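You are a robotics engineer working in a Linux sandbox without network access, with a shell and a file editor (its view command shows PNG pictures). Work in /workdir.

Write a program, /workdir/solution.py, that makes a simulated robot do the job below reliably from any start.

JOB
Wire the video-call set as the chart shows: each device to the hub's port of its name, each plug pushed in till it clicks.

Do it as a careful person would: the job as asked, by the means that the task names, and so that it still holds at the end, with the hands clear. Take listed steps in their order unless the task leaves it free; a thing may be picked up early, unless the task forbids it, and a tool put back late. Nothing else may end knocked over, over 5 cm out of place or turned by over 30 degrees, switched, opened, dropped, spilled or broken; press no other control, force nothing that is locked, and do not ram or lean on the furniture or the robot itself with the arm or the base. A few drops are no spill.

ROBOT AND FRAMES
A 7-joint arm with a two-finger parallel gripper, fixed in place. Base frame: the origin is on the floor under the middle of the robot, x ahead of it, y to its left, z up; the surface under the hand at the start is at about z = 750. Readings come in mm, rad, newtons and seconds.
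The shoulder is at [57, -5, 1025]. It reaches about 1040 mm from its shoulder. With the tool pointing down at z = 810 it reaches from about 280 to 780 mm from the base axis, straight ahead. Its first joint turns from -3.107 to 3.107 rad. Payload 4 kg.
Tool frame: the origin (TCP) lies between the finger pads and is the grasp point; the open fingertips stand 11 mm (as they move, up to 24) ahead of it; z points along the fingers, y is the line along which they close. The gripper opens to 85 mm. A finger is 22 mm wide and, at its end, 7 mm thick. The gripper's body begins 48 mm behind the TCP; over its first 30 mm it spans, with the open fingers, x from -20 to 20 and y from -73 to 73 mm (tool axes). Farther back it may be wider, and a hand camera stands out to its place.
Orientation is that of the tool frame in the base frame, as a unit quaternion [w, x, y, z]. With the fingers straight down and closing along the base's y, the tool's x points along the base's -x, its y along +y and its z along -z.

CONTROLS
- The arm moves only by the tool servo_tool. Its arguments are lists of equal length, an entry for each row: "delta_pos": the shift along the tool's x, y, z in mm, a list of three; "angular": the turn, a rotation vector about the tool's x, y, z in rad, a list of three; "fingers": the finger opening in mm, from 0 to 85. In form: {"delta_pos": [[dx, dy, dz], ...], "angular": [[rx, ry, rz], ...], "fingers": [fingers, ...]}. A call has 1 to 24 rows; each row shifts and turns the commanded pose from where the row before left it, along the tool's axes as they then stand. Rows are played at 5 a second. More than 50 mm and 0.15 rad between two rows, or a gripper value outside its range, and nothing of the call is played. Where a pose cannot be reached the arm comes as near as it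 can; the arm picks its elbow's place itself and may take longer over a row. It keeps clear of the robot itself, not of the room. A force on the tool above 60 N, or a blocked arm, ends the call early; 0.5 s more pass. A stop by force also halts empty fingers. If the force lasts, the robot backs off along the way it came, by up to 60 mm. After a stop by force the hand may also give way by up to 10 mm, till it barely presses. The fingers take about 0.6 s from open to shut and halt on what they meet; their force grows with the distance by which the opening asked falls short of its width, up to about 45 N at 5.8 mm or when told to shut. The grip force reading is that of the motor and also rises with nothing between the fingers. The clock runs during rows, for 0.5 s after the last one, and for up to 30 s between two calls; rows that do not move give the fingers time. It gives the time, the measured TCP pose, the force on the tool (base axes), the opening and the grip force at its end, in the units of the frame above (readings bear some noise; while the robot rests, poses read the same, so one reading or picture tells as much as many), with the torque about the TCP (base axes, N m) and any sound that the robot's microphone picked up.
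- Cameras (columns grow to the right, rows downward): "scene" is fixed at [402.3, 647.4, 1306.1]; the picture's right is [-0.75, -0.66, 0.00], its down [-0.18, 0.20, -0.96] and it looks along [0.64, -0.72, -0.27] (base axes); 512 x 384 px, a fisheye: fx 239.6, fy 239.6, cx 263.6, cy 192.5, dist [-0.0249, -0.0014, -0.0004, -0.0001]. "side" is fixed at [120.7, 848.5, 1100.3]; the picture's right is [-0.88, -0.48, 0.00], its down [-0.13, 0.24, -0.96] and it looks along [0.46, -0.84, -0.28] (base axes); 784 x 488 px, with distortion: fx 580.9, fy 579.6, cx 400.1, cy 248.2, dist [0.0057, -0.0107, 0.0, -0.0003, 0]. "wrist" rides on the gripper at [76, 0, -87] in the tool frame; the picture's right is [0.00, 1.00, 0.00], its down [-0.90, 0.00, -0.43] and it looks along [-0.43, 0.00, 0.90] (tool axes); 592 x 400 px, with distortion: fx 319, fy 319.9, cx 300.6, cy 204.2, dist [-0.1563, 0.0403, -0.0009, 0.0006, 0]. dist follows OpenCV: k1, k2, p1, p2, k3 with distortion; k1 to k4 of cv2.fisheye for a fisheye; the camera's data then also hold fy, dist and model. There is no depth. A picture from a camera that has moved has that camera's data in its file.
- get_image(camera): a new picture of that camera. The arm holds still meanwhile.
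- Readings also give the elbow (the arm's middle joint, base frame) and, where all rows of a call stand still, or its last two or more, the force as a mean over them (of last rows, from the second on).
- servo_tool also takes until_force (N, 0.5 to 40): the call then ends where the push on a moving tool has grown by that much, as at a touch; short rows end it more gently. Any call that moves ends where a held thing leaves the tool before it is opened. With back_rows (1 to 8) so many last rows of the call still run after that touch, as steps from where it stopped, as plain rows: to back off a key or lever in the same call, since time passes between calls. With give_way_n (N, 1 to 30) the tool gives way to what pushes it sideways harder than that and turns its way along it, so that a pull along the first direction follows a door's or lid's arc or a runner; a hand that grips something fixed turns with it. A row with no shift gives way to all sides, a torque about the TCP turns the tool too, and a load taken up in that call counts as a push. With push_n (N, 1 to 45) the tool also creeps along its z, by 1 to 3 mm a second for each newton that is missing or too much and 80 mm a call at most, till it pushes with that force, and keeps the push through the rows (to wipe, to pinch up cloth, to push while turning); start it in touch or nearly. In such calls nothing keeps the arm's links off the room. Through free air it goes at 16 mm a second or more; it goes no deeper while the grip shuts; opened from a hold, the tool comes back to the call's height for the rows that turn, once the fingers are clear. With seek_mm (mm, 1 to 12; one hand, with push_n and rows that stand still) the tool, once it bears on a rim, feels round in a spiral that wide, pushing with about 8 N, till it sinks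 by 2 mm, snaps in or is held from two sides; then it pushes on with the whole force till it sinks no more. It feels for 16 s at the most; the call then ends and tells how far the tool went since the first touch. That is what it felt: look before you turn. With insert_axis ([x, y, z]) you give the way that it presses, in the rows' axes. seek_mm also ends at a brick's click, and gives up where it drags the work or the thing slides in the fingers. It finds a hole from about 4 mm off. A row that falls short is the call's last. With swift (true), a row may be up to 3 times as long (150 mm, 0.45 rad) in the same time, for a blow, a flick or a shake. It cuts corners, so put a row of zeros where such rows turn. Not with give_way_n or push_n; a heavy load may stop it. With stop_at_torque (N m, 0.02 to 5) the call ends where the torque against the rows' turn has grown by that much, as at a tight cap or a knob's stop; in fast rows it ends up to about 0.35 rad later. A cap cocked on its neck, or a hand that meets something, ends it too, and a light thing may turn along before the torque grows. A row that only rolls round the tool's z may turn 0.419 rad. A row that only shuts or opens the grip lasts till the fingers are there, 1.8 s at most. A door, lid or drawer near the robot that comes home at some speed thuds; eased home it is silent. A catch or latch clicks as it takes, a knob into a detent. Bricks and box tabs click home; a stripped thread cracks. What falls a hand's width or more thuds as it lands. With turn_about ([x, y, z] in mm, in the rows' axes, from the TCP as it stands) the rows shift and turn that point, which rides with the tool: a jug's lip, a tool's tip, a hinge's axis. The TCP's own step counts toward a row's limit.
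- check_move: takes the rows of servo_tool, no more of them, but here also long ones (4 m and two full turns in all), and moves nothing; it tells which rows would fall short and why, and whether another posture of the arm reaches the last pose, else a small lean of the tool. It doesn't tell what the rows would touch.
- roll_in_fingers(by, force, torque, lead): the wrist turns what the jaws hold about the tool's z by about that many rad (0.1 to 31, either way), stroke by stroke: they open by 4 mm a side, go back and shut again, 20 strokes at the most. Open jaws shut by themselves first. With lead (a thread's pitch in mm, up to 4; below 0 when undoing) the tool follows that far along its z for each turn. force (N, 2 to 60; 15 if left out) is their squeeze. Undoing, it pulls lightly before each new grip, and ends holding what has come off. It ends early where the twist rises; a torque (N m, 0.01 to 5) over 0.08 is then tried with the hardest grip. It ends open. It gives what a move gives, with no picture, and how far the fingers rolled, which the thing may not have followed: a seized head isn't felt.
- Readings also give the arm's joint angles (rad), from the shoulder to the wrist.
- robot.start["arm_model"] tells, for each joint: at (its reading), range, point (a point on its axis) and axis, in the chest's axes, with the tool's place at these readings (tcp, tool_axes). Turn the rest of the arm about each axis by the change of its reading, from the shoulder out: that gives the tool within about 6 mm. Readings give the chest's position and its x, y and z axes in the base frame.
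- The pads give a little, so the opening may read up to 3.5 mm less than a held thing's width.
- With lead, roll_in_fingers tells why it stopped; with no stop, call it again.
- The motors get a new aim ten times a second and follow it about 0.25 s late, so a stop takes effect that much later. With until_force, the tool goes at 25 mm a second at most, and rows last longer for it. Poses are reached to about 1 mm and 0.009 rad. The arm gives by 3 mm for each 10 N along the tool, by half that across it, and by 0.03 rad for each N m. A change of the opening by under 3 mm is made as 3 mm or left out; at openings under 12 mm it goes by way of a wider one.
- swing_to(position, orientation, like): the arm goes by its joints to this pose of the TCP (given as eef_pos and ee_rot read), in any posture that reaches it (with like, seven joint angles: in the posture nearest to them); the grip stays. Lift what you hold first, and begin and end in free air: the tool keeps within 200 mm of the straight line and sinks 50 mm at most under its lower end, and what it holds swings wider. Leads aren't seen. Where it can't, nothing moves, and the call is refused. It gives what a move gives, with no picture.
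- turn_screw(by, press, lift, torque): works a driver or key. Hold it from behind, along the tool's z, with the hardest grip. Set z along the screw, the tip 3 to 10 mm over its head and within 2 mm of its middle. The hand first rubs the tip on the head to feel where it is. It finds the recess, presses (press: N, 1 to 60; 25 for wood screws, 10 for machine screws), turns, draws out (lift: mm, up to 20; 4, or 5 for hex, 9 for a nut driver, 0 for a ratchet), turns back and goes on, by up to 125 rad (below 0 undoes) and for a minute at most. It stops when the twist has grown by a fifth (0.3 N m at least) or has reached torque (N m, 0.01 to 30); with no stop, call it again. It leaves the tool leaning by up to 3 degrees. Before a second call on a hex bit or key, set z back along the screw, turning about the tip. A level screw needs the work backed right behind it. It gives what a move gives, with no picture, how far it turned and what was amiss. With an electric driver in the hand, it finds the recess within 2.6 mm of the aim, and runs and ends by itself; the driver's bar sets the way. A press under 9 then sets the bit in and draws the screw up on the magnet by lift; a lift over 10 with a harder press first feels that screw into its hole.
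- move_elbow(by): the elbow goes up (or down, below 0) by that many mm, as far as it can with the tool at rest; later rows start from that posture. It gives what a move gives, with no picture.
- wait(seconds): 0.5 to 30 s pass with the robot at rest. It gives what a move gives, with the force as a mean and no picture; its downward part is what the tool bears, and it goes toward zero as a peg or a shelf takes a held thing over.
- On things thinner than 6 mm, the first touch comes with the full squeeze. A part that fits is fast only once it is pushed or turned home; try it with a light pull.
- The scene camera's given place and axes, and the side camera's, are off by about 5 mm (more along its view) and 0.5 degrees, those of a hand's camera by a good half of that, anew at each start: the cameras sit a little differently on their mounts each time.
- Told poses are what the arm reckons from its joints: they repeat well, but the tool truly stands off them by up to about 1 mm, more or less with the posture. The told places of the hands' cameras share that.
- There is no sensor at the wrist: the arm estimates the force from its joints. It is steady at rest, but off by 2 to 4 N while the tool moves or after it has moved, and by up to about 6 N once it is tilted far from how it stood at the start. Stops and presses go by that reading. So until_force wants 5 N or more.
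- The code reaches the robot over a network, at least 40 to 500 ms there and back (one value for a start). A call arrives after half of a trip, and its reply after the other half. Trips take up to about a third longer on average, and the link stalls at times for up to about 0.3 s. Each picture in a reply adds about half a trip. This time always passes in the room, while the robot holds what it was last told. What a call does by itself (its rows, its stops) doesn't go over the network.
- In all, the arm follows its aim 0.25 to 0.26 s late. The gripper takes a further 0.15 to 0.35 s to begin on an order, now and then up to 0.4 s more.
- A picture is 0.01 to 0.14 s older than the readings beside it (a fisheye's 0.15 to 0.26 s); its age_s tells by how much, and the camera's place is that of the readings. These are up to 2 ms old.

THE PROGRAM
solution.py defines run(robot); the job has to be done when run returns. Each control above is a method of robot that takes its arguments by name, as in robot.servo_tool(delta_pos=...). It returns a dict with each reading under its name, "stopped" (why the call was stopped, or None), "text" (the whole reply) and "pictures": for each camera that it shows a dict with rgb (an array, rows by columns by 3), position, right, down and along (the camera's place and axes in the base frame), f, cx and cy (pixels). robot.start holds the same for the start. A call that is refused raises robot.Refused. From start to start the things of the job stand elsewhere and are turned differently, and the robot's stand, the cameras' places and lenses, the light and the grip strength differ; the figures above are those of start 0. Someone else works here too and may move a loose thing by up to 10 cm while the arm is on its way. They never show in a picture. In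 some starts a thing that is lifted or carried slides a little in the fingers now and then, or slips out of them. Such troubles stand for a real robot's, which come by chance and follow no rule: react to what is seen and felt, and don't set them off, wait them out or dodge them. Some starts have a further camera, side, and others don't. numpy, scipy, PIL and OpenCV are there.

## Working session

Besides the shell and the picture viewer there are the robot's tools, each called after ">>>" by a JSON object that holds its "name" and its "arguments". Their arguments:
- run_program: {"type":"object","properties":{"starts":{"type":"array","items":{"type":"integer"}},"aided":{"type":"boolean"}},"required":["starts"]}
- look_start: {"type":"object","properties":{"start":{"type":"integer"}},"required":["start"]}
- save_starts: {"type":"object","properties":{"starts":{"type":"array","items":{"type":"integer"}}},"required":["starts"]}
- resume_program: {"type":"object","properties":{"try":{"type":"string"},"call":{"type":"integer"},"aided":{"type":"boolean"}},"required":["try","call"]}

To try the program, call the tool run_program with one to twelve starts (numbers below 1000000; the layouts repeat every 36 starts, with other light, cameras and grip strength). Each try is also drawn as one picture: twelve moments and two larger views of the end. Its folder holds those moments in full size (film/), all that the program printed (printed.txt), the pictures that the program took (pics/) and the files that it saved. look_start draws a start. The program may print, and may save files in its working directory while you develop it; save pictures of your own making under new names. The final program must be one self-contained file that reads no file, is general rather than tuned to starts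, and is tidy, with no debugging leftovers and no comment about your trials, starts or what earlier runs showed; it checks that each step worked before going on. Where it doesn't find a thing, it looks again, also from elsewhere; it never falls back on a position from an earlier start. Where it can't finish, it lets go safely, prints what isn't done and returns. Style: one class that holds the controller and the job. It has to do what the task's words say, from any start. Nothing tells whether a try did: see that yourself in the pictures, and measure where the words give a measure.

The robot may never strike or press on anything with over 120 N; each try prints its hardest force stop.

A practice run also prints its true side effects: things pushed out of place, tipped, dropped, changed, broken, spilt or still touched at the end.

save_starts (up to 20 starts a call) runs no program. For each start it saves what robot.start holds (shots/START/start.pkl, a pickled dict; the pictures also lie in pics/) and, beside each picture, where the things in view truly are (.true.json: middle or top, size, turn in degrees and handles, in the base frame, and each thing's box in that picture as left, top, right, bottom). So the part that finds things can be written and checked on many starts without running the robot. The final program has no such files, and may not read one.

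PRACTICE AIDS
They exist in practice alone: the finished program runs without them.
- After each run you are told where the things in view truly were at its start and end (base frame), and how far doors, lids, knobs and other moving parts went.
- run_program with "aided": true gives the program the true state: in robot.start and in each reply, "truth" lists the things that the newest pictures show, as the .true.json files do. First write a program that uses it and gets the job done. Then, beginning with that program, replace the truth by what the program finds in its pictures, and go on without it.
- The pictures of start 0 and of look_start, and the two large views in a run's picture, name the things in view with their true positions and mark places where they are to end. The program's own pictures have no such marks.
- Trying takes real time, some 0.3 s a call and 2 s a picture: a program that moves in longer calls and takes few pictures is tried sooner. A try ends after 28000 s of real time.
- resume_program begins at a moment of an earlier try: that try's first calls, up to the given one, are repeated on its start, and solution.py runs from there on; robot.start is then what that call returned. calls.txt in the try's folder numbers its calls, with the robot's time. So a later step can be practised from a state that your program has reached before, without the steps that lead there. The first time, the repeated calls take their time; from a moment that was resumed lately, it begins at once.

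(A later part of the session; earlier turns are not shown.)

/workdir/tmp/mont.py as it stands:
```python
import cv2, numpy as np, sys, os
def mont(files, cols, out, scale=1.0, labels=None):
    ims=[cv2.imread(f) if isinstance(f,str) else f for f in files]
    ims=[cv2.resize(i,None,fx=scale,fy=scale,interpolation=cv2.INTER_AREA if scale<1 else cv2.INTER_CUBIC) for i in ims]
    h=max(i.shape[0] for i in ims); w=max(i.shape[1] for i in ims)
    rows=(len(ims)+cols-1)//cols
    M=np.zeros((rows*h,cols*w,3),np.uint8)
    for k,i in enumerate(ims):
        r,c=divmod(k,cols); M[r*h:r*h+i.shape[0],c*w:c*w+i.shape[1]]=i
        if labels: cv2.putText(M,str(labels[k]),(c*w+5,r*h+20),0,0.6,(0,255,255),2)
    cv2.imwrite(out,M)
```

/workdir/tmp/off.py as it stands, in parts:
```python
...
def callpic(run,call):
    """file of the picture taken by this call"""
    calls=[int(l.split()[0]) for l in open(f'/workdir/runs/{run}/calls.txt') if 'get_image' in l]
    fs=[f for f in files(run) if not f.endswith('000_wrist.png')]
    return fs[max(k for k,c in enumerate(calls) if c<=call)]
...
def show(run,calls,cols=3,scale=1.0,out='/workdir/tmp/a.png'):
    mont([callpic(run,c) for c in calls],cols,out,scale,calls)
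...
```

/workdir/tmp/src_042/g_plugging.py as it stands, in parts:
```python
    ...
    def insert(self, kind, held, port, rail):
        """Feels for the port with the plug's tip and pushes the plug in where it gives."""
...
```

>>> {"name": "run_program", "arguments": {"starts": [40031,41007,42030,43008,44023,45006,46030,47008,48001,49007,50020,51021]}}

```text
start 40031: the program ran to its end; ended at 1054 s after 488 calls; force stops 0; side effects: none; picture: runs/042_start40031/film.png
truly, at the start (base frame, mm): red lead middle [458.0, -24.0, 753.0]; red plug middle [547.0, 35.0, 756.0], turned -71.0 degrees; red plug middle [565.0, -18.0, 756.0], turned -71.0 degrees; blue lead middle [421.0, 94.0, 753.0]; blue plug middle [508.0, 150.0, 756.0], turned -72.0 degrees; blue plug middle [525.0, 97.0, 756.0], turned -72.0 degrees; yellow lead middle [440.0, 489.0, 752.0]; yellow plug middle [535.0, 456.0, 755.0], turned -125.0 degrees; yellow plug middle [503.0, 410.0, 755.0], turned -125.0 degrees; green lead middle [467.0, -144.0, 752.0]; green plug middle [562.0, -177.0, 755.0], turned -125.0 degrees; green plug middle [531.0, -223.0, 755.0], turned -126.0 degrees; blue lead middle [385.0, -130.0, 753.0]; blue plug middle [472.0, -74.0, 756.0], turned -73.0 degrees; blue plug middle [488.0, -128.0, 758.0], turned -73.0 degrees; white lead middle [374.0, 291.0, 752.0]
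truly, at the end (base frame, mm): red lead middle [513.0, 328.0, 772.0]; red plug middle [599.0, 445.0, 786.0], turned -90.0 degrees; red plug middle [599.0, 210.0, 786.0], turned -91.0 degrees; blue lead middle [508.0, 265.0, 769.0]; blue plug middle [599.0, 365.0, 786.0], turned -89.0 degrees; blue plug middle [598.0, 166.0, 786.0], turned -91.0 degrees; yellow lead middle [504.0, 203.0, 766.0]; yellow plug middle [596.0, 284.0, 786.0], turned -87.0 degrees; yellow plug middle [596.0, 123.0, 786.0], turned -92.0 degrees; green lead middle [505.0, -5.0, 767.0]; green plug middle [596.0, 77.0, 786.0], turned -89.0 degrees; green plug middle [596.0, -85.0, 786.0], turned -92.0 degrees; blue lead middle [509.0, -65.0, 766.0]; blue plug middle [598.0, 33.0, 786.0], turned -88.0 degrees; blue plug middle [598.0, -165.0, 786.0], turned -92.0 degrees; white lead middle [514.0, -128.0, 772.0]
All six leads are wired.

start 41007: the program ran to its end; ended at 866 s after 453 calls; force stops 0; side effects: none; picture: runs/042_start41007/film.png
truly, at the start (base frame, mm): red lead middle [378.0, -45.0, 753.0]; red plug middle [479.0, -66.0, 756.0], turned -117.0 degrees; red plug middle [454.0, -115.0, 756.0], turned -117.0 degrees; blue lead middle [348.0, 53.0, 754.0]; blue plug middle [454.0, 69.0, 756.0], turned -93.0 degrees; blue plug middle [441.0, 13.0, 757.0], turned -98.0 degrees; yellow lead middle [354.0, 350.0, 752.0]; yellow plug middle [455.0, 353.0, 755.0], turned -104.0 degrees; yellow plug middle [441.0, 298.0, 755.0], turned -104.0 degrees; green lead middle [408.0, -292.0, 753.0]; green plug middle [509.0, -300.0, 755.0], turned -111.0 degrees; green plug middle [490.0, -356.0, 755.0], turned -110.0 degrees; blue lead middle [396.0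, -223.0, 754.0]; blue plug middle [483.0, -168.0, 756.0], turned -70.0 degrees; blue plug middle [500.0, -222.0, 756.0], turned -78.0 degrees; white lead middle [385.0, 251.0, 753.0]
truly, at the end (base frame, mm): red lead middle [463.0, 228.0, 772.0]; red plug middle [548.0, 345.0, 786.0], turned -90.0 degrees; red plug middle [548.0, 110.0, 786.0], turned -91.0 degrees; blue lead middle [459.0, 164.0, 766.0]; blue plug middle [548.0, 264.0, 786.0], turned -88.0 degrees; blue plug middle [548.0, 66.0, 786.0], turned -91.0 degrees; yellow lead middle [454.0, 103.0, 767.0]; yellow plug middle [546.0, 184.0, 786.0], turned -89.0 degrees; yellow plug middle [546.0, 22.0, 786.0], turned -91.0 degrees; green lead middle [454.0, -105.0, 767.0]; green plug middle [546.0, -23.0, 786.0], turned -89.0 degrees; green plug middle [546.0, -185.0, 786.0], turned -90.0 degrees; blue lead middle [459.0, -162.0, 767.0]; blue plug middle [548.0, -66.0, 786.0], turned -89.0 degrees; blue plug middle [548.0, -265.0, 786.0], turned -92.0 degrees; white lead middle [465.0, -230.0, 772.0]
All six leads are wired.

start 42030: the program ran to its end; ended at 711 s after 421 calls; force stops 0; side effects: none; picture: runs/042_start42030/film.png
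truly, at the start (base frame, mm): red lead middle [350.0, -65.0, 752.0]; red plug middle [438.0, -11.0, 756.0], turned -74.0 degrees; red plug middle [454.0, -65.0, 756.0], turned -74.0 degrees; blue lead middle [367.0, 78.0, 753.0]; blue plug middle [466.0, 108.0, 756.0], turned -89.0 degrees; blue plug middle [467.0, 52.0, 756.0], turned -89.0 degrees; yellow lead middle [305.0, 345.0, 751.0]; yellow plug middle [400.0, 378.0, 755.0], turned -87.0 degrees; yellow plug middle [403.0, 322.0, 755.0], turned -87.0 degrees; green lead middle [321.0, -313.0, 752.0]; green plug middle [420.0, -292.0, 755.0], turned -94.0 degrees; green plug middle [416.0, -348.0, 755.0], turned -94.0 degrees; blue lead middle [370.0, -191.0, 753.0]; blue plug middle [473.0, -183.0, 756.0], turned -101.0 degrees; blue plug middle [462.0, -238.0, 756.0], turned -101.0 degrees; white lead middle [344.0, 201.0, 752.0]
truly, at the end (base frame, mm): red lead middle [464.0, 228.0, 772.0]; red plug middle [549.0, 345.0, 786.0], turned -90.0 degrees; red plug middle [549.0, 110.0, 786.0], turned -91.0 degrees; blue lead middle [459.0, 165.0, 766.0]; blue plug middle [548.0, 264.0, 786.0], turned -88.0 degrees; blue plug middle [548.0, 67.0, 786.0], turned -92.0 degrees; yellow lead middle [454.0, 103.0, 768.0]; yellow plug middle [546.0, 185.0, 786.0], turned -89.0 degrees; yellow plug middle [546.0, 22.0, 787.0], turned -90.0 degrees; green lead middle [454.0, -103.0, 767.0]; green plug middle [546.0, -22.0, 786.0], turned -89.0 degrees; green plug middle [546.0, -184.0, 786.0], turned -92.0 degrees; blue lead middle [459.0, -164.0, 767.0]; blue plug middle [548.0, -66.0, 786.0], turned -91.0 degrees; blue plug middle [548.0, -264.0, 786.0], turned -92.0 degrees; white lead middle [465.0, -228.0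, 773.0]
All six leads are wired.

start 43008: the program ran to its end; ended at 884 s after 477 calls; force stops 0; side effects: none; picture: runs/042_start43008/film.png
truly, at the start (base frame, mm): red lead middle [524.0, -18.0, 754.0]; red plug middle [586.0, 68.0, 756.0], turned -51.0 degrees; red plug middle [617.0, 21.0, 756.0], turned -51.0 degrees; blue lead middle [559.0, 177.0, 754.0]; blue plug middle [662.0, 181.0, 756.0], turned -103.0 degrees; blue plug middle [649.0, 127.0, 756.0], turned -103.0 degrees; yellow lead middle [541.0, 517.0, 752.0]; yellow plug middle [637.0, 485.0, 755.0], turned -125.0 degrees; yellow plug middle [605.0, 439.0, 755.0], turned -125.0 degrees; green lead middle [437.0, -216.0, 748.0]; green plug middle [538.0, -213.0, 755.0], turned -104.0 degrees; green plug middle [524.0, -267.0, 755.0], turned -104.0 degrees; blue lead middle [542.0, -79.0, 754.0]; blue plug middle [645.0, -95.0, 756.0], turned -114.0 degrees; blue plug middle [620.0, -146.0, 756.0], turned -116.0 degrees; white lead middle [526.0, 239.0, 753.0]
truly, at the end (base frame, mm): red lead middle [615.0, 328.0, 770.0]; red plug middle [699.0, 444.0, 786.0], turned -89.0 degrees; red plug middle [699.0, 210.0, 786.0], turned -91.0 degrees; blue lead middle [609.0, 266.0, 766.0]; blue plug middle [699.0, 365.0, 786.0], turned -90.0 degrees; blue plug middle [698.0, 166.0, 786.0], turned -91.0 degrees; yellow lead middle [603.0, 203.0, 769.0]; yellow plug middle [696.0, 285.0, 786.0], turned -89.0 degrees; yellow plug middle [696.0, 122.0, 786.0], turned -91.0 degrees; green lead middle [604.0, -3.0, 768.0]; green plug middle [696.0, 77.0, 787.0], turned -89.0 degrees; green plug middle [696.0, -85.0, 786.0], turned -91.0 degrees; blue lead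 middle [609.0, -65.0, 766.0]; blue plug middle [698.0, 34.0, 786.0], turned -89.0 degrees; blue plug middle [698.0, -165.0, 786.0], turned -91.0 degrees; white lead middle [614.0, -128.0, 772.0]
All six leads are wired.

start 44023: the program ran to its end; ended at 849 s after 432 calls; force stops 0; side effects: none; picture: runs/042_start44023/film.png
truly, at the start (base frame, mm): red lead middle [421.0, -20.0, 753.0]; red plug middle [521.0, 1.0, 756.0], turned -93.0 degrees; red plug middle [520.0, -56.0, 756.0], turned -96.0 degrees; blue lead middle [402.0, 52.0, 754.0]; blue plug middle [487.0, 114.0, 756.0], turned -66.0 degrees; blue plug middle [505.0, 59.0, 756.0], turned -73.0 degrees; yellow lead middle [331.0, 341.0, 747.0]; yellow plug middle [418.0, 393.0, 756.0], turned -75.0 degrees; yellow plug middle [432.0, 339.0, 755.0], turned -75.0 degrees; green lead middle [464.0, -360.0, 752.0]; green plug middle [555.0, -317.0, 755.0], turned -81.0 degrees; green plug middle [564.0, -372.0, 755.0], turned -81.0 degrees; blue lead middle [395.0, -161.0, 752.0]; blue plug middle [497.0, -151.0, 756.0], turned -100.0 degrees; blue plug middle [488.0, -206.0, 756.0], turned -100.0 degrees; white lead middle [406.0, 269.0, 752.0]
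truly, at the end (base frame, mm): red lead middle [514.0, 278.0, 772.0]; red plug middle [599.0, 395.0, 786.0], turned -90.0 degrees; red plug middle [598.0, 160.0, 786.0], turned -91.0 degrees; blue lead middle [509.0, 214.0, 766.0]; blue plug middle [598.0, 314.0, 786.0], turned -88.0 degrees; blue plug middle [598.0, 116.0, 786.0], turned -91.0 degrees; yellow lead middle [504.0, 153.0, 768.0]; yellow plug middle [596.0, 235.0, 786.0], turned -89.0 degrees; yellow plug middle [596.0, 72.0, 787.0], turned -91.0 degrees; green lead middle [504.0, -56.0, 767.0]; green plug middle [596.0, 27.0, 786.0], turned -88.0 degrees; green plug middle [596.0, -135.0, 786.0], turned -91.0 degrees; blue lead middle [508.0, -115.0, 766.0]; blue plug middle [598.0, -17.0, 786.0], turned -89.0 degrees; blue plug middle [598.0, -214.0, 786.0], turned -92.0 degrees; white lead middle [515.0, -181.0, 771.0]
All six leads are wired.

start 45006: the program ran to its end; ended at 728 s after 430 calls; force stops 0; side effects: none; picture: runs/042_start45006/film.png
truly, at the start (base frame, mm): red lead middle [499.0, 0.0, 753.0]; red plug middle [592.0, 46.0, 756.0], turned -80.0 degrees; red plug middle [602.0, -9.0, 756.0], turned -80.0 degrees; blue lead middle [503.0, 137.0, 753.0]; blue plug middle [602.0, 166.0, 756.0], turned -89.0 degrees; blue plug middle [603.0, 110.0, 756.0], turned -89.0 degrees; yellow lead middle [505.0, 416.0, 752.0]; yellow plug middle [607.0, 410.0, 755.0], turned -110.0 degrees; yellow plug middle [588.0, 357.0, 755.0], turned -110.0 degrees; green lead middle [473.0, -337.0, 752.0]; green plug middle [539.0, -260.0, 755.0], turned -57.0 degrees; green plug middle [570.0, -307.0, 755.0], turned -57.0 degrees; blue lead middle [422.0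, -110.0, 752.0]; blue plug middle [524.0, -94.0, 756.0], turned -97.0 degrees; blue plug middle [517.0, -149.0, 756.0], turned -97.0 degrees; white lead middle [496.0, 261.0, 753.0]
truly, at the end (base frame, mm): red lead middle [564.0, 278.0, 772.0]; red plug middle [649.0, 395.0, 786.0], turned -89.0 degrees; red plug middle [649.0, 160.0, 786.0], turned -91.0 degrees; blue lead middle [559.0, 215.0, 766.0]; blue plug middle [648.0, 315.0, 786.0], turned -89.0 degrees; blue plug middle [648.0, 116.0, 786.0], turned -91.0 degrees; yellow lead middle [554.0, 154.0, 767.0]; yellow plug middle [646.0, 235.0, 786.0], turned -89.0 degrees; yellow plug middle [646.0, 73.0, 786.0], turned -92.0 degrees; green lead middle [554.0, -54.0, 767.0]; green plug middle [646.0, 27.0, 786.0], turned -88.0 degrees; green plug middle [646.0, -135.0, 786.0], turned -91.0 degrees; blue lead middle [559.0, -115.0, 766.0]; blue plug middle [648.0, -16.0, 786.0], turned -89.0 degrees; blue plug middle [648.0, -215.0, 786.0], turned -91.0 degrees; white lead middle [565.0, -178.0, 771.0]
All six leads are wired.

start 46030: the program ran to its end; ended at 882 s after 440 calls; force stops 0; side effects: none; picture: runs/042_start46030/film.png
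truly, at the start (base frame, mm): red lead middle [465.0, 29.0, 753.0]; red plug middle [527.0, 113.0, 756.0], turned -52.0 degrees; red plug middle [561.0, 69.0, 756.0], turned -52.0 degrees; blue lead middle [451.0, 266.0, 753.0]; blue plug middle [540.0, 319.0, 756.0], turned -75.0 degrees; blue plug middle [554.0, 265.0, 756.0], turned -75.0 degrees; yellow lead middle [458.0, 606.0, 752.0]; yellow plug middle [559.0, 600.0, 755.0], turned -109.0 degrees; yellow plug middle [540.0, 547.0, 755.0], turned -109.0 degrees; green lead middle [376.0, -105.0, 752.0]; green plug middle [475.0, -129.0, 755.0], turned -120.0 degrees; green plug middle [447.0, -177.0, 755.0], turned -120.0 degrees; blue lead middle [434.0, -78.0, 755.0]; blue plug middle [519.0, -13.0, 756.0], turned -68.0 degrees; blue plug middle [539.0, -65.0, 756.0], turned -68.0 degrees; white lead middle [435.0, 415.0, 753.0]
truly, at the end (base frame, mm): red lead middle [515.0, 428.0, 772.0]; red plug middle [599.0, 545.0, 786.0], turned -90.0 degrees; red plug middle [599.0, 310.0, 786.0], turned -91.0 degrees; blue lead middle [509.0, 365.0, 766.0]; blue plug middle [599.0, 465.0, 786.0], turned -89.0 degrees; blue plug middle [598.0, 266.0, 786.0], turned -91.0 degrees; yellow lead middle [504.0, 302.0, 767.0]; yellow plug middle [596.0, 384.0, 786.0], turned -87.0 degrees; yellow plug middle [596.0, 222.0, 786.0], turned -91.0 degrees; green lead middle [504.0, 96.0, 767.0]; green plug middle [596.0, 177.0, 785.0], turned -88.0 degrees; green plug middle [596.0, 15.0, 786.0], turned -91.0 degrees; blue lead middle [507.0, 38.0, 768.0]; blue plug middle [599.0, 134.0, 786.0], turned -90.0 degrees; blue plug middle [598.0, -65.0, 786.0], turned -91.0 degrees; white lead middle [514.0, -28.0,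 773.0]
All six leads are wired.

start 47008: the program ran to its end; ended at 881 s after 471 calls; force stops 0; side effects: none; picture: runs/042_start47008/film.png
truly, at the start (base frame, mm): red lead middle [516.0, -75.0, 753.0]; red plug middle [585.0, 3.0, 756.0], turned -57.0 degrees; red plug middle [615.0, -45.0, 756.0], turned -57.0 degrees; blue lead middle [510.0, 60.0, 753.0]; blue plug middle [576.0, 123.0, 756.0], turned -65.0 degrees; blue plug middle [620.0, 89.0, 756.0], turned -66.0 degrees; yellow lead middle [482.0, 438.0, 752.0]; yellow plug middle [581.0, 416.0, 755.0], turned -118.0 degrees; yellow plug middle [554.0, 367.0, 755.0], turned -118.0 degrees; green lead middle [535.0, -288.0, 754.0]; green plug middle [634.0, -287.0, 755.0], turned -107.0 degrees; green plug middle [624.0, -342.0, 755.0], turned -105.0 degrees; blue lead middle [545.0, -199.0, 753.0]; blue plug middle [646.0, -173.0, 756.0], turned -89.0 degrees; blue plug middle [644.0, -230.0, 757.0], turned -94.0 degrees; white lead middle [511.0, 165.0, 753.0]
truly, at the end (base frame, mm): red lead middle [613.0, 277.0, 772.0]; red plug middle [698.0, 395.0, 786.0], turned -90.0 degrees; red plug middle [698.0, 160.0, 786.0], turned -90.0 degrees; blue lead middle [609.0, 215.0, 766.0]; blue plug middle [698.0, 314.0, 786.0], turned -88.0 degrees; blue plug middle [698.0, 116.0, 786.0], turned -91.0 degrees; yellow lead middle [604.0, 153.0, 767.0]; yellow plug middle [696.0, 234.0, 786.0], turned -89.0 degrees; yellow plug middle [696.0, 72.0, 786.0], turned -91.0 degrees; green lead middle [605.0, -56.0, 768.0]; green plug middle [696.0, -135.0, 786.0], turned 89.0 degrees; green plug middle [696.0, 27.0, 786.0], turned 91.0 degrees; blue lead middle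 [613.0, -130.0, 770.0]; blue plug middle [698.0, -17.0, 786.0], turned -89.0 degrees; blue plug middle [698.0, -215.0, 786.0], turned -90.0 degrees; white lead middle [615.0, -174.0, 765.0]
Looking again, since the arm was held up on its way.
All six leads are wired.

start 48001: the program ran to its end; ended at 2383 s after 1299 calls; force stops 0; side effects: call panel lead a on the floor; call panel lead b on the floor; picture: runs/042_start48001/film.png
truly, at the start (base frame, mm): red lead middle [387.0, -18.0, 753.0]; red plug middle [491.0, -16.0, 756.0], turned -105.0 degrees; red plug middle [476.0, -70.0, 756.0], turned -105.0 degrees; blue lead middle [384.0, 120.0, 753.0]; blue plug middle [485.0, 98.0, 756.0], turned -118.0 degrees; blue plug middle [459.0, 49.0, 756.0], turned -118.0 degrees; yellow lead middle [416.0, 354.0, 752.0]; yellow plug middle [516.0, 369.0, 755.0], turned -98.0 degrees; yellow plug middle [509.0, 313.0, 755.0], turned -98.0 degrees; green lead middle [392.0, -398.0, 752.0]; green plug middle [480.0, -348.0, 755.0], turned -76.0 degrees; green plug middle [493.0, -402.0, 755.0], turned -76.0 degrees; blue lead middle [386.0, -148.0, 753.0]; blue plug middle [487.0, -171.0, 756.0], turned -119.0 degrees; blue plug middle [460.0, -220.0, 756.0], turned -118.0 degrees; white lead middle [302.0, 201.0, 750.0]
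truly, at the end (base frame, mm): red lead middle [465.0, 227.0, 772.0]; red plug middle [549.0, 345.0, 786.0], turned -90.0 degrees; red plug middle [549.0, 110.0, 786.0], turned -90.0 degrees; blue lead middle [459.0, 165.0, 765.0]; blue plug middle [549.0, 265.0, 786.0], turned -89.0 degrees; blue plug middle [548.0, 66.0, 786.0], turned -90.0 degrees; yellow lead middle [454.0, 105.0, 767.0]; yellow plug middle [546.0, 185.0, 786.0], turned -89.0 degrees; yellow plug middle [546.0, 22.0, 786.0], turned -92.0 degrees; green lead middle [249.0, -124.0, 3.0]; green plug middle [385.0, -69.0, 5.0], turned -88.0 degrees; green plug middle [297.0, -159.0, 5.0], turned -76.0 degrees; blue lead middle [459.0, -166.0, 766.0]; blue plug middle [548.0, -66.0, 785.0], turned -89.0 degrees; blue plug middle [548.0, -265.0, 786.0], turned -91.0 degrees; white lead middle [465.0, -228.0, 772.0]
Looking again, since there is no good way to go on from this view.
Looking again, since the green plug isn't gripped by its sides.
Looking again, since the green plug isn't gripped by its sides.
Looking again, since the green plug isn't gripped by its sides.
Looking again, since the green plug isn't gripped by its sides.
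Looking again, since the green plug isn't gripped by its sides.
Looking again, since the green plug isn't gripped by its sides.
Looking again, since the green plug isn't gripped by its sides.
Looking again, since there is no good way to go on from this view.
Looking again, since there is no good way to go on from this view.
Looking again, since there is no good way to go on from this view.
Looking again, since there is no good way to go on from this view.
Looking again, since there is no good way to go on from this view.
Looking again, since there is no good way to go on from this view.
Looking again, since there is no good way to go on from this view.
Looking again, since there is no good way to go on from this view.
Looking again, since the arm was held up on its way.
Looking again, since there is no good way to go on from this view.
Looking again, since there is no good way to go on from this view.
Looking again, since there is no good way to go on from this view.
Looking again, since there is no good way to go on from this view.
Looking again, since there is no good way to go on from this view.
Looking again, since the arm was held up on its way.
Looking again, since there is no good way to go on from this view.
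Looking again, since there is no good way to go on from this view.
Looking again, since there is no good way to go on from this view.
Looking again, since there is no good way to go on from this view.
Looking again, since there is no good way to go on from this view.
Looking again, since the arm was held up on its way.
Looking again, since there is no good way to go on from this view.
Looking again, since there is no good way to go on from this view.
Looking again, since there is no good way to go on from this view.
Looking again, since there is no good way to go on from this view.
Looking again, since there is no good way to go on from this view.
Looking again, since the arm was held up on its way.
Not done or not checked: SPEAKER, MIC 1, CAMERA, PANEL, MIC 2, POWER.

start 49007: the program ran to its end; ended at 800 s after 445 calls; force stops 0; side effects: none; picture: runs/042_start49007/film.png
truly, at the start (base frame, mm): red lead middle [420.0, 146.0, 754.0]; red plug middle [513.0, 174.0, 756.0], turned -91.0 degrees; red plug middle [528.0, 108.0, 756.0], turned -98.0 degrees; blue lead middle [454.0, 257.0, 753.0]; blue plug middle [559.0, 274.0, 756.0], turned -93.0 degrees; blue plug middle [545.0, 221.0, 756.0], turned -95.0 degrees; yellow lead middle [459.0, 518.0, 752.0]; yellow plug middle [534.0, 586.0, 755.0], turned -64.0 degrees; yellow plug middle [559.0, 535.0, 755.0], turned -64.0 degrees; green lead middle [371.0, -113.0, 752.0]; green plug middle [472.0, -107.0, 755.0], turned -103.0 degrees; green plug middle [460.0, -162.0, 755.0], turned -103.0 degrees; blue lead middle [384.0, 49.0, 752.0]; blue plug middle [488.0, 51.0, 756.0], turned -105.0 degrees; blue plug middle [473.0, -3.0, 756.0], turned -105.0 degrees; white lead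 middle [427.0, 382.0, 753.0]
truly, at the end (base frame, mm): red lead middle [515.0, 428.0, 772.0]; red plug middle [599.0, 545.0, 786.0], turned -90.0 degrees; red plug middle [599.0, 310.0, 786.0], turned -91.0 degrees; blue lead middle [509.0, 364.0, 766.0]; blue plug middle [598.0, 464.0, 786.0], turned -89.0 degrees; blue plug middle [598.0, 266.0, 786.0], turned -91.0 degrees; yellow lead middle [504.0, 303.0, 767.0]; yellow plug middle [596.0, 384.0, 786.0], turned -88.0 degrees; yellow plug middle [596.0, 222.0, 786.0], turned -91.0 degrees; green lead middle [504.0, 96.0, 767.0]; green plug middle [596.0, 177.0, 786.0], turned -88.0 degrees; green plug middle [596.0, 15.0, 786.0], turned -92.0 degrees; blue lead middle [509.0, 34.0, 766.0]; blue plug middle [598.0, 133.0, 786.0], turned -89.0 degrees; blue plug middle [598.0, -65.0, 786.0], turned -91.0 degrees; white lead middle [515.0, -28.0, 772.0]
All six leads are wired.

start 50020: the program ran to its end; ended at 785 s after 415 calls; force stops 0; side effects: none; picture: runs/042_start50020/film.png
truly, at the start (base frame, mm): red lead middle [434.0, -2.0, 753.0]; red plug middle [536.0, 18.0, 756.0], turned -95.0 degrees; red plug middle [531.0, -38.0, 756.0], turned -95.0 degrees; blue lead middle [456.0, 141.0, 753.0]; blue plug middle [552.0, 179.0, 756.0], turned -84.0 degrees; blue plug middle [558.0, 123.0, 756.0], turned -84.0 degrees; yellow lead middle [452.0, 417.0, 752.0]; yellow plug middle [541.0, 465.0, 755.0], turned -77.0 degrees; yellow plug middle [553.0, 410.0, 755.0], turned -77.0 degrees; green lead middle [468.0, -334.0, 752.0]; green plug middle [567.0, -312.0, 755.0], turned -94.0 degrees; green plug middle [563.0, -368.0, 755.0], turned -93.0 degrees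; blue lead middle [444.0, -151.0, 753.0]; blue plug middle [530.0, -94.0, 756.0], turned -72.0 degrees; blue plug middle [547.0, -148.0, 756.0], turned -72.0 degrees; white lead middle [455.0, 258.0, 753.0]
truly, at the end (base frame, mm): red lead middle [515.0, 278.0, 772.0]; red plug middle [599.0, 395.0, 786.0], turned -90.0 degrees; red plug middle [599.0, 160.0, 786.0], turned -91.0 degrees; blue lead middle [509.0, 214.0, 766.0]; blue plug middle [598.0, 314.0, 786.0], turned -89.0 degrees; blue plug middle [598.0, 116.0, 786.0], turned -91.0 degrees; yellow lead middle [504.0, 153.0, 767.0]; yellow plug middle [596.0, 235.0, 786.0], turned -89.0 degrees; yellow plug middle [596.0, 72.0, 786.0], turned -91.0 degrees; green lead middle [504.0, -53.0, 768.0]; green plug middle [596.0, 27.0, 786.0], turned -90.0 degrees; green plug middle [596.0, -135.0, 786.0], turned -91.0 degrees; blue lead middle [509.0, -116.0, 766.0]; blue plug middle [598.0, -17.0, 786.0], turned -90.0 degrees; blue plug middle [598.0, -215.0, 786.0], turned -91.0 degrees; white lead middle [515.0, -178.0, 769.0]
All six leads are wired.

start 51021: the program ran to its end; ended at 909 s after 444 calls; force stops 0; side effects: none; picture: runs/042_start51021/film.png
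truly, at the start (base frame, mm): red lead middle [513.0, -6.0, 753.0]; red plug middle [615.0, 15.0, 756.0], turned -97.0 degrees; red plug middle [609.0, -41.0, 756.0], turned -93.0 degrees; blue lead middle [465.0, 94.0, 753.0]; blue plug middle [569.0, 111.0, 756.0], turned -92.0 degrees; blue plug middle [558.0, 76.0, 756.0], turned -85.0 degrees; yellow lead middle [449.0, 379.0, 754.0]; yellow plug middle [554.0, 399.0, 755.0], turned -92.0 degrees; yellow plug middle [538.0, 338.0, 756.0], turned -96.0 degrees; green lead middle [387.0, -287.0, 748.0]; green plug middle [477.0, -242.0, 756.0], turned -79.0 degrees; green plug middle [488.0, -298.0, 755.0], turned -80.0 degrees; blue lead middle [469.0, -209.0, 753.0]; blue plug middle [545.0, -138.0, 756.0], turned -63.0 degrees; blue plug middle [570.0, -188.0, 756.0], turned -62.0 degrees; white lead middle [457.0, 273.0, 753.0]
truly, at the end (base frame, mm): red lead middle [565.0, 277.0, 768.0]; red plug middle [649.0, 394.0, 786.0], turned -89.0 degrees; red plug middle [648.0, 160.0, 786.0], turned -91.0 degrees; blue lead middle [558.0, 207.0, 768.0]; blue plug middle [648.0, 314.0, 786.0], turned -88.0 degrees; blue plug middle [648.0, 115.0, 786.0], turned -89.0 degrees; yellow lead middle [554.0, 157.0, 766.0]; yellow plug middle [646.0, 235.0, 786.0], turned -89.0 degrees; yellow plug middle [646.0, 72.0, 786.0], turned -91.0 degrees; green lead middle [554.0, -54.0, 767.0]; green plug middle [646.0, 27.0, 786.0], turned -88.0 degrees; green plug middle [646.0, -135.0, 786.0], turned -92.0 degrees; blue lead middle [558.0, -116.0, 770.0]; blue plug middle [648.0, -16.0, 786.0], turned -90.0 degrees; blue plug middle [648.0, -215.0, 786.0], turned -91.0 degrees; white lead middle [564.0, -179.0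, 773.0]
All six leads are wired.
```

```bash
cd /workdir && cat tmp/off.py | head -70; ls runs/042_start48001 | head; ls runs/042_start48001/pics | wc -l; grep -v -E "servo_tool|get_image" runs/042_start48001/calls.txt | awk '{printf "%s@%s ",$1,$2}' | cut -c1-900
```

```text
import sys,glob,json,pickle,re
sys.path.insert(0,'/workdir'); sys.path.insert(0,'/workdir/tmp')
import numpy as np, cv2
import main as M
from main import *
from mont import mont
np.set_printoptions(precision=3,suppress=True,linewidth=200)
def pic(f):
    p=json.load(open(f[:-4]+'.json')); p['rgb']=cv2.imread(f)[...,::-1].copy(); return p
def job(run):
    s=int(re.search(r'start(\d+)',run).group(1))%36
    return WiringJob(Record(start=pickle.load(open(f'/workdir/shots/{s}/start.pkl','rb'))))
def files(run): return sorted(glob.glob(f'/workdir/runs/{run}/pics/*wrist.png'))
def bgr(v,g=1.): return np.clip(v.rgb[...,::-1]*g,0,255).astype(np.uint8).copy()
import os
def calibrated(r,first=None):
    """job with calibration from a run's pictures (cached)"""
    j=job(r);c=f'/workdir/runs/{r}/calib.pkl'
    if os.path.exists(c):
        j.mount,j.rail,j.bloom=pickle.load(open(c,'rb'))[:3];return j
    fs=files(r)
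    k=first if first is not None else (2 if r.startswith('012') else 3)
    v=j.view_of(pic(fs[k-1]),85);rough,_=spot_rail(v);j.rail,_=fit_rail(v,rough,LOOSE_RAIL)
    j.fit_mount([j.view_of(pic(f),85) for f in fs[k:k+7]])
    pickle.dump((j.mount,j.rail,j.bloom),open(c,'wb'));return j
RUNS=['012_start10','012_start24','012_start30']+['013_start%d'%s for s in (4,5,14,17,20,23,25,33)]
COL=dict(red=(0,0,255),blue=(255,120,0),green=(0,200,0),yellow=(0,220,255),white=(255,255,255))
def px(p): 
    p=np.asarray(p); return np.round(np.stack([PLAN_Y[-1]-p[...,1],PLAN_X[-1]-p[...,0]],-1)).astype(np.int32)
def planimg(maps):
    return np.clip(sum(maps[c][::-1,::-1,None]*np.array(COL[c])*0.6 for c in maps),0,255).astype(np.uint8).copy()

WiringJob.note=lambda self,*a: print(*a)

def callpic(run,call):
    """file of the picture taken by this call"""
    calls=[int(l.split()[0]) for l in open(f'/workdir/runs/{run}/calls.txt') if 'get_image' in l]
    fs=[f for f in files(run) if not f.endswith('000_wrist.png')]
    return fs[max(k for k,c in enumerate(calls) if c<=call)]
def ck(run,call=None):
    """job restored from the last checkpoint at or before this call"""
    cs=sorted(int(re.search(r'ck_(\d+)',f).group(1)) for f in glob.glob(f'/workdir/runs/{run}/ck_*.pkl'))
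    c=max(k for k in cs if call is None or k<=call)
    j=WiringJob.__new__(WiringJob); j.__dict__.update(pickle.load(open(f'/workdir/runs/{run}/ck_{c}.pkl','rb'))); return j
def show(run,calls,cols=3,scale=1.0,out='/workdir/tmp/a.png'):
    mont([callpic(run,c) for c in calls],cols,out,scale,calls)
def plans(run,calls=None,cols=3,scale=0.62,out='/workdir/tmp/a.png'):
    fs=sorted(glob.glob(f'/workdir/runs/{run}/plan_*.png'))
    if calls is not None: fs=[f for f in fs if calls[0]<=int(f[-8:-4])<=calls[1]] if isinstance(calls,tuple) else [f for f in fs if int(f[-8:-4]) in calls]
    mont(fs,cols,out,scale,[int(f[-8:-4]) for f in fs])

def scene_at(run,call):
    """job and views of the survey whose scene was logged at this call"""
    j=ck(run,call-1)
    for k,v in dict(calibrated=True,blind=0,checked=set(),fruitless=0,entangled=False).items(): j.__dict__.setdefault(k,v)
    cs=sorted(int(re.search(r'ck_(\d+)',f).group(1)) for f in glob.glob(f'/workdir/runs/{run}/ck_*.pkl'))
    c0=max(k for k in cs if k<=call-1)
    calls=[int(l.split()[0]) for l in open(f'/workdir/runs/{run}/calls.txt') if 'get_image' in l]
    views=[j.view_of(pic(callpic(run,c)),85) for c in calls if c0<c<=call]
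    return j,views
def scene_calls(run):
    return [int(re.search(r'#(\d+)',l).group(1)) for l in open(f'/workdir/runs/{run}/log.txt') if '] scene' in l]
def draw(scene):
    im = np.clip(sum(scene.maps[c][::-1,::-1,None]*np.array(COL[c])*0.9 for c in scene.maps)+scene.fixed[::-1,::-1,None]*60,0,255).astype(np.uint8).copy()
    for l in scene.leads:
        cv2.polylines(im,[px(l.cable)],False,(255,0,255),1)
        for p in l.plugs:
            cv2.arrowedLine(im,tuple(px(p.at)),tuple(px(p.at+30*unit(p.yaw))),((255,0,255) if tip_is_free(scene,p) else (255,255,0)) if lies_free(scene,p) else (0,0,0),2)
    return im[:390,130:1130]
calls.txt
film
film.png
pics
printed.txt
solution.py
752
1@9.3 29@44.2 53@84.9 94@173.8 182@325.8 225@409.1 249@440.2 270@482.1 290@534.1 367@670.6 370@674.0 384@718.1 424@796.2 509@951.4 559@1052.5 587@1100.0 675@1276.8 722@1362.3 773@1466.3 793@1505.0 813@1543.6 852@1621.2 899@1706.3 919@1743.8 977@1863.0 1016@1937.6 1073@2039.0 1083@2055.4 1120@2105.3 1130@2125.9 1139@2139.2 1176@2189.6 1186@2212.0 1195@2225.2 1232@2275.8 1242@2296.6 1251@2310.0 1288@2361.1 1298@2382.2 
```

View /workdir/runs/042_start48001/film.png

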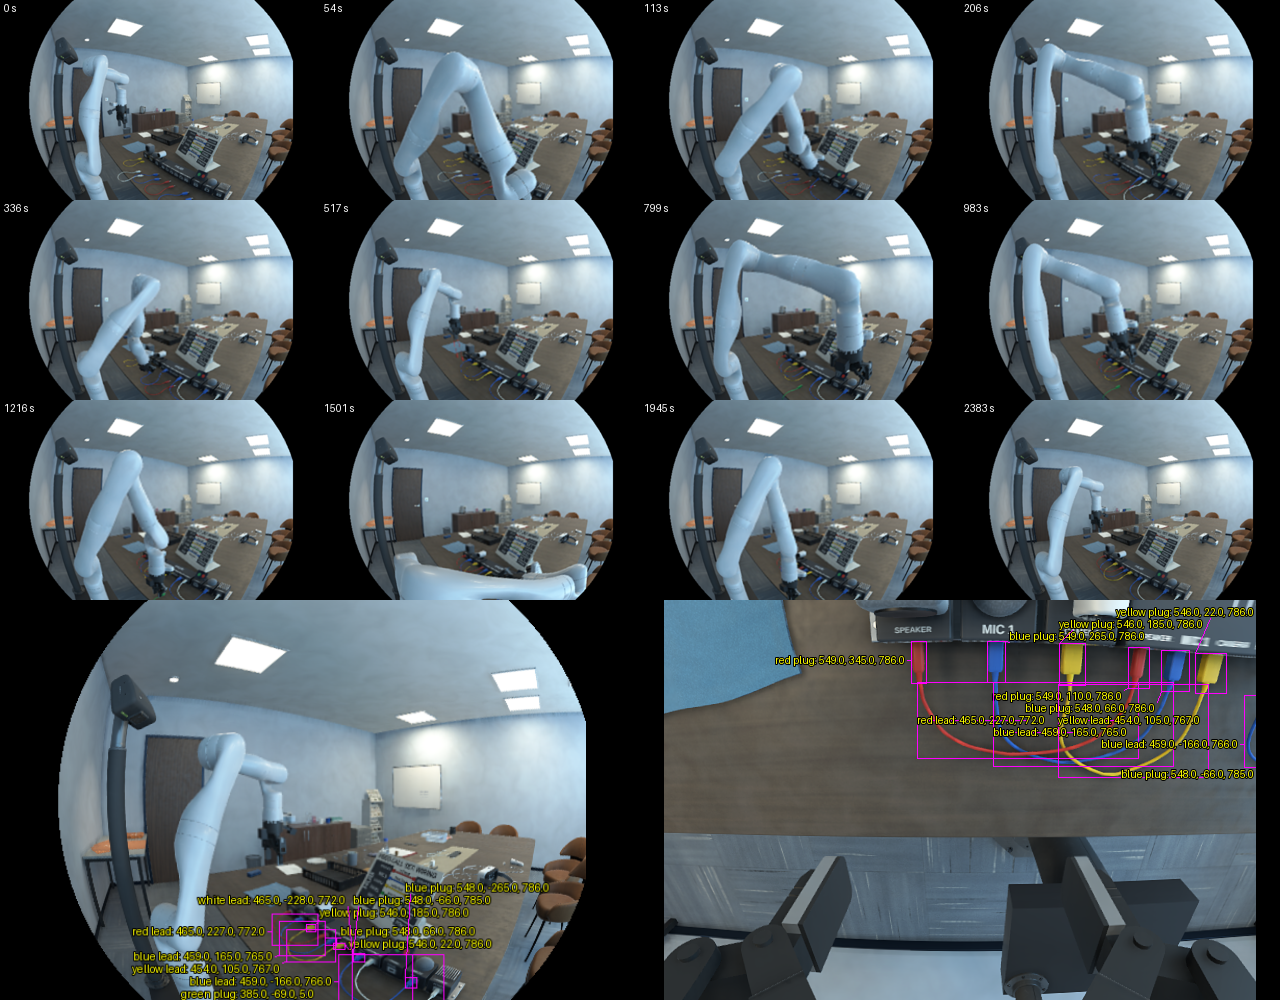

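```bash
cd /workdir && python3 - <<'EOF'
import sys; sys.path.insert(0,'tmp')
from off import *
run='042_start48001'
calls=[(int(l.split()[0]),float(l.split()[1])) for l in open(f'runs/{run}/calls.txt') if 'get_image' in l]
out=[]
for c,t in calls:
    if 385<=c<=700:
        p=json.load(open(callpic(run,c)[:-4]+'.json'))
        if p['position'][2]<1000: out.append(c); print(c,int(t),np.round(p['position']).astype(int).tolist(),end=' | ')
show(run,out[:30],6,0.42)
EOF
```

```text
414 771 [431, -234, 908] | 451 841 [493, -120, 922] | 549 1027 [514, -111, 920] | 661 1243 [519, -111, 958] | 665 1251 [436, -308, 920] | 677 1278 [492, -206, 921] | 679 1280 [513, -345, 920] | 681 1282 [517, -344, 958] | 698 1315 [369, 214, 895] | 
```

View /workdir/tmp/a.png

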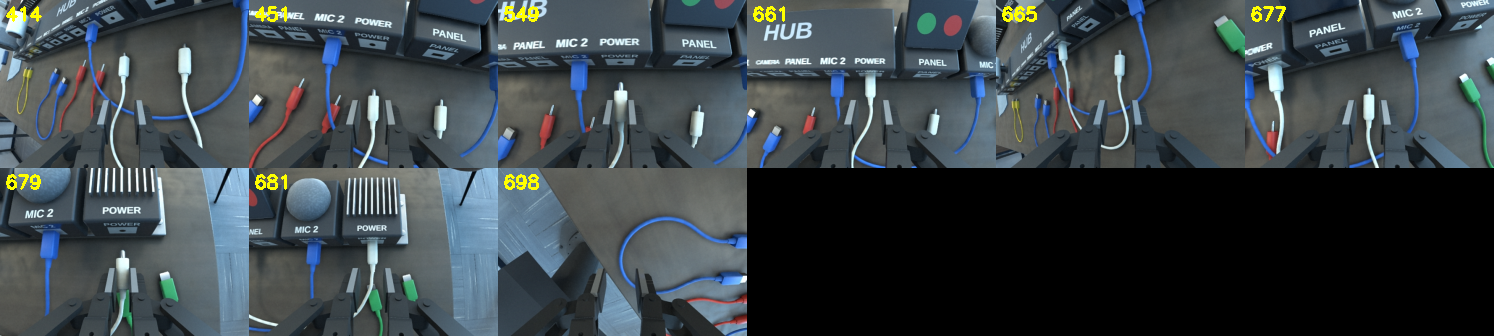

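```bash
cd /workdir && ls && ls tmp | head -100 && cat tmp/off.py && wc -l src/*.py solution.py && md5sum solution.py tmp/final_042.py
```

```text
__pycache__
final.py
main.py
mk.sh
pics
runs
shots
solution.py
src
start0
tmp
a.png
b.png
base.py
bend.py
brief.sh
dev.py
e.py
e40.py
e41.py
e42.py
e43.py
e44.py
e45.py
e46.py
e47.py
ed.py
final_037.py
final_041.py
final_042.py
full.py
m1.py
m2.py
mont.py
off.py
presses.py
probes.py
res.py
res.sh
s_017_start3_28.png
s_017_start6_171.png
s_017_start6_71.png
s_017_start9_27.png
s_115.png
s_171.png
s_260.png
s_27.png
s_317.png
s_6_71.png
s_71.png
snap.py
src_016
src_023
src_028
src_036
src_037
src_041
src_042
stats.py
t.py
t1.py
t2.py
t3.py
t4.py
x.py
import sys,glob,json,pickle,re
sys.path.insert(0,'/workdir'); sys.path.insert(0,'/workdir/tmp')
import numpy as np, cv2
import main as M
from main import *
from mont import mont
np.set_printoptions(precision=3,suppress=True,linewidth=200)
def pic(f):
    p=json.load(open(f[:-4]+'.json')); p['rgb']=cv2.imread(f)[...,::-1].copy(); return p
def job(run):
    s=int(re.search(r'start(\d+)',run).group(1))%36
    return WiringJob(Record(start=pickle.load(open(f'/workdir/shots/{s}/start.pkl','rb'))))
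def files(run): return sorted(glob.glob(f'/workdir/runs/{run}/pics/*wrist.png'))
def bgr(v,g=1.): return np.clip(v.rgb[...,::-1]*g,0,255).astype(np.uint8).copy()
import os
def calibrated(r,first=None):
    """job with calibration from a run's pictures (cached)"""
    j=job(r);c=f'/workdir/runs/{r}/calib.pkl'
    if os.path.exists(c):
        j.mount,j.rail,j.bloom=pickle.load(open(c,'rb'))[:3];return j
    fs=files(r)
    k=first if first is not None else (2 if r.startswith('012') else 3)
    v=j.view_of(pic(fs[k-1]),85);rough,_=spot_rail(v);j.rail,_=fit_rail(v,rough,LOOSE_RAIL)
    j.fit_mount([j.view_of(pic(f),85) for f in fs[k:k+7]])
    pickle.dump((j.mount,j.rail,j.bloom),open(c,'wb'));return j
RUNS=['012_start10','012_start24','012_start30']+['013_start%d'%s for s in (4,5,14,17,20,23,25,33)]
COL=dict(red=(0,0,255),blue=(255,120,0),green=(0,200,0),yellow=(0,220,255),white=(255,255,255))
def px(p): 
    p=np.asarray(p); return np.round(np.stack([PLAN_Y[-1]-p[...,1],PLAN_X[-1]-p[...,0]],-1)).astype(np.int32)
def planimg(maps):
    return np.clip(sum(maps[c][::-1,::-1,None]*np.array(COL[c])*0.6 for c in maps),0,255).astype(np.uint8).copy()

WiringJob.note=lambda self,*a: print(*a)

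def callpic(run,call):
    """file of the picture taken by this call"""
    calls=[int(l.split()[0]) for l in open(f'/workdir/runs/{run}/calls.txt') if 'get_image' in l]
    fs=[f for f in files(run) if not f.endswith('000_wrist.png')]
    return fs[max(k for k,c in enumerate(calls) if c<=call)]
def ck(run,call=None):
    """job restored from the last checkpoint at or before this call"""
    cs=sorted(int(re.search(r'ck_(\d+)',f).group(1)) for f in glob.glob(f'/workdir/runs/{run}/ck_*.pkl'))
    c=max(k for k in cs if call is None or k<=call)
    j=WiringJob.__new__(WiringJob); j.__dict__.update(pickle.load(open(f'/workdir/runs/{run}/ck_{c}.pkl','rb'))); return j
def show(run,calls,cols=3,scale=1.0,out='/workdir/tmp/a.png'):
    mont([callpic(run,c) for c in calls],cols,out,scale,calls)
def plans(run,calls=None,cols=3,scale=0.62,out='/workdir/tmp/a.png'):
    fs=sorted(glob.glob(f'/workdir/runs/{run}/plan_*.png'))
    if calls is not None: fs=[f for f in fs if calls[0]<=int(f[-8:-4])<=calls[1]] if isinstance(calls,tuple) else [f for f in fs if int(f[-8:-4]) in calls]
    mont(fs,cols,out,scale,[int(f[-8:-4]) for f in fs])

def scene_at(run,call):
    """job and views of the survey whose scene was logged at this call"""
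    j=ck(run,call-1)
    for k,v in dict(calibrated=True,blind=0,checked=set(),fruitless=0,entangled=False).items(): j.__dict__.setdefault(k,v)
    cs=sorted(int(re.search(r'ck_(\d+)',f).group(1)) for f in glob.glob(f'/workdir/runs/{run}/ck_*.pkl'))
    c0=max(k for k in cs if k<=call-1)
    calls=[int(l.split()[0]) for l in open(f'/workdir/runs/{run}/calls.txt') if 'get_image' in l]
    views=[j.view_of(pic(callpic(run,c)),85) for c in calls if c0<c<=call]
    return j,views
def scene_calls(run):
    return [int(re.search(r'#(\d+)',l).group(1)) for l in open(f'/workdir/runs/{run}/log.txt') if '] scene' in l]
def draw(scene):
    im = np.clip(sum(scene.maps[c][::-1,::-1,None]*np.array(COL[c])*0.9 for c in scene.maps)+scene.fixed[::-1,::-1,None]*60,0,255).astype(np.uint8).copy()
    for l in scene.leads:
        cv2.polylines(im,[px(l.cable)],False,(255,0,255),1)
        for p in l.plugs:
            cv2.arrowedLine(im,tuple(px(p.at)),tuple(px(p.at+30*unit(p.yaw))),((255,0,255) if tip_is_free(scene,p) else (255,255,0)) if lies_free(scene,p) else (0,0,0),2)
    return im[:390,130:1130]
   107 src/a_head.py
   112 src/b_geom.py
    58 src/c_rail.py
   333 src/d_leads.py
    62 src/e_plug.py
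   282 src/f_arm.py
   265 src/g_plugging.py
    79 src/h_cable.py
   327 src/i_plan.py
  1612 solution.py
  3237 total
c349eb3ac68b1f33d9dda077b3cf5bda  solution.py
c349eb3ac68b1f33d9dda077b3cf5bda  tmp/final_042.py
```

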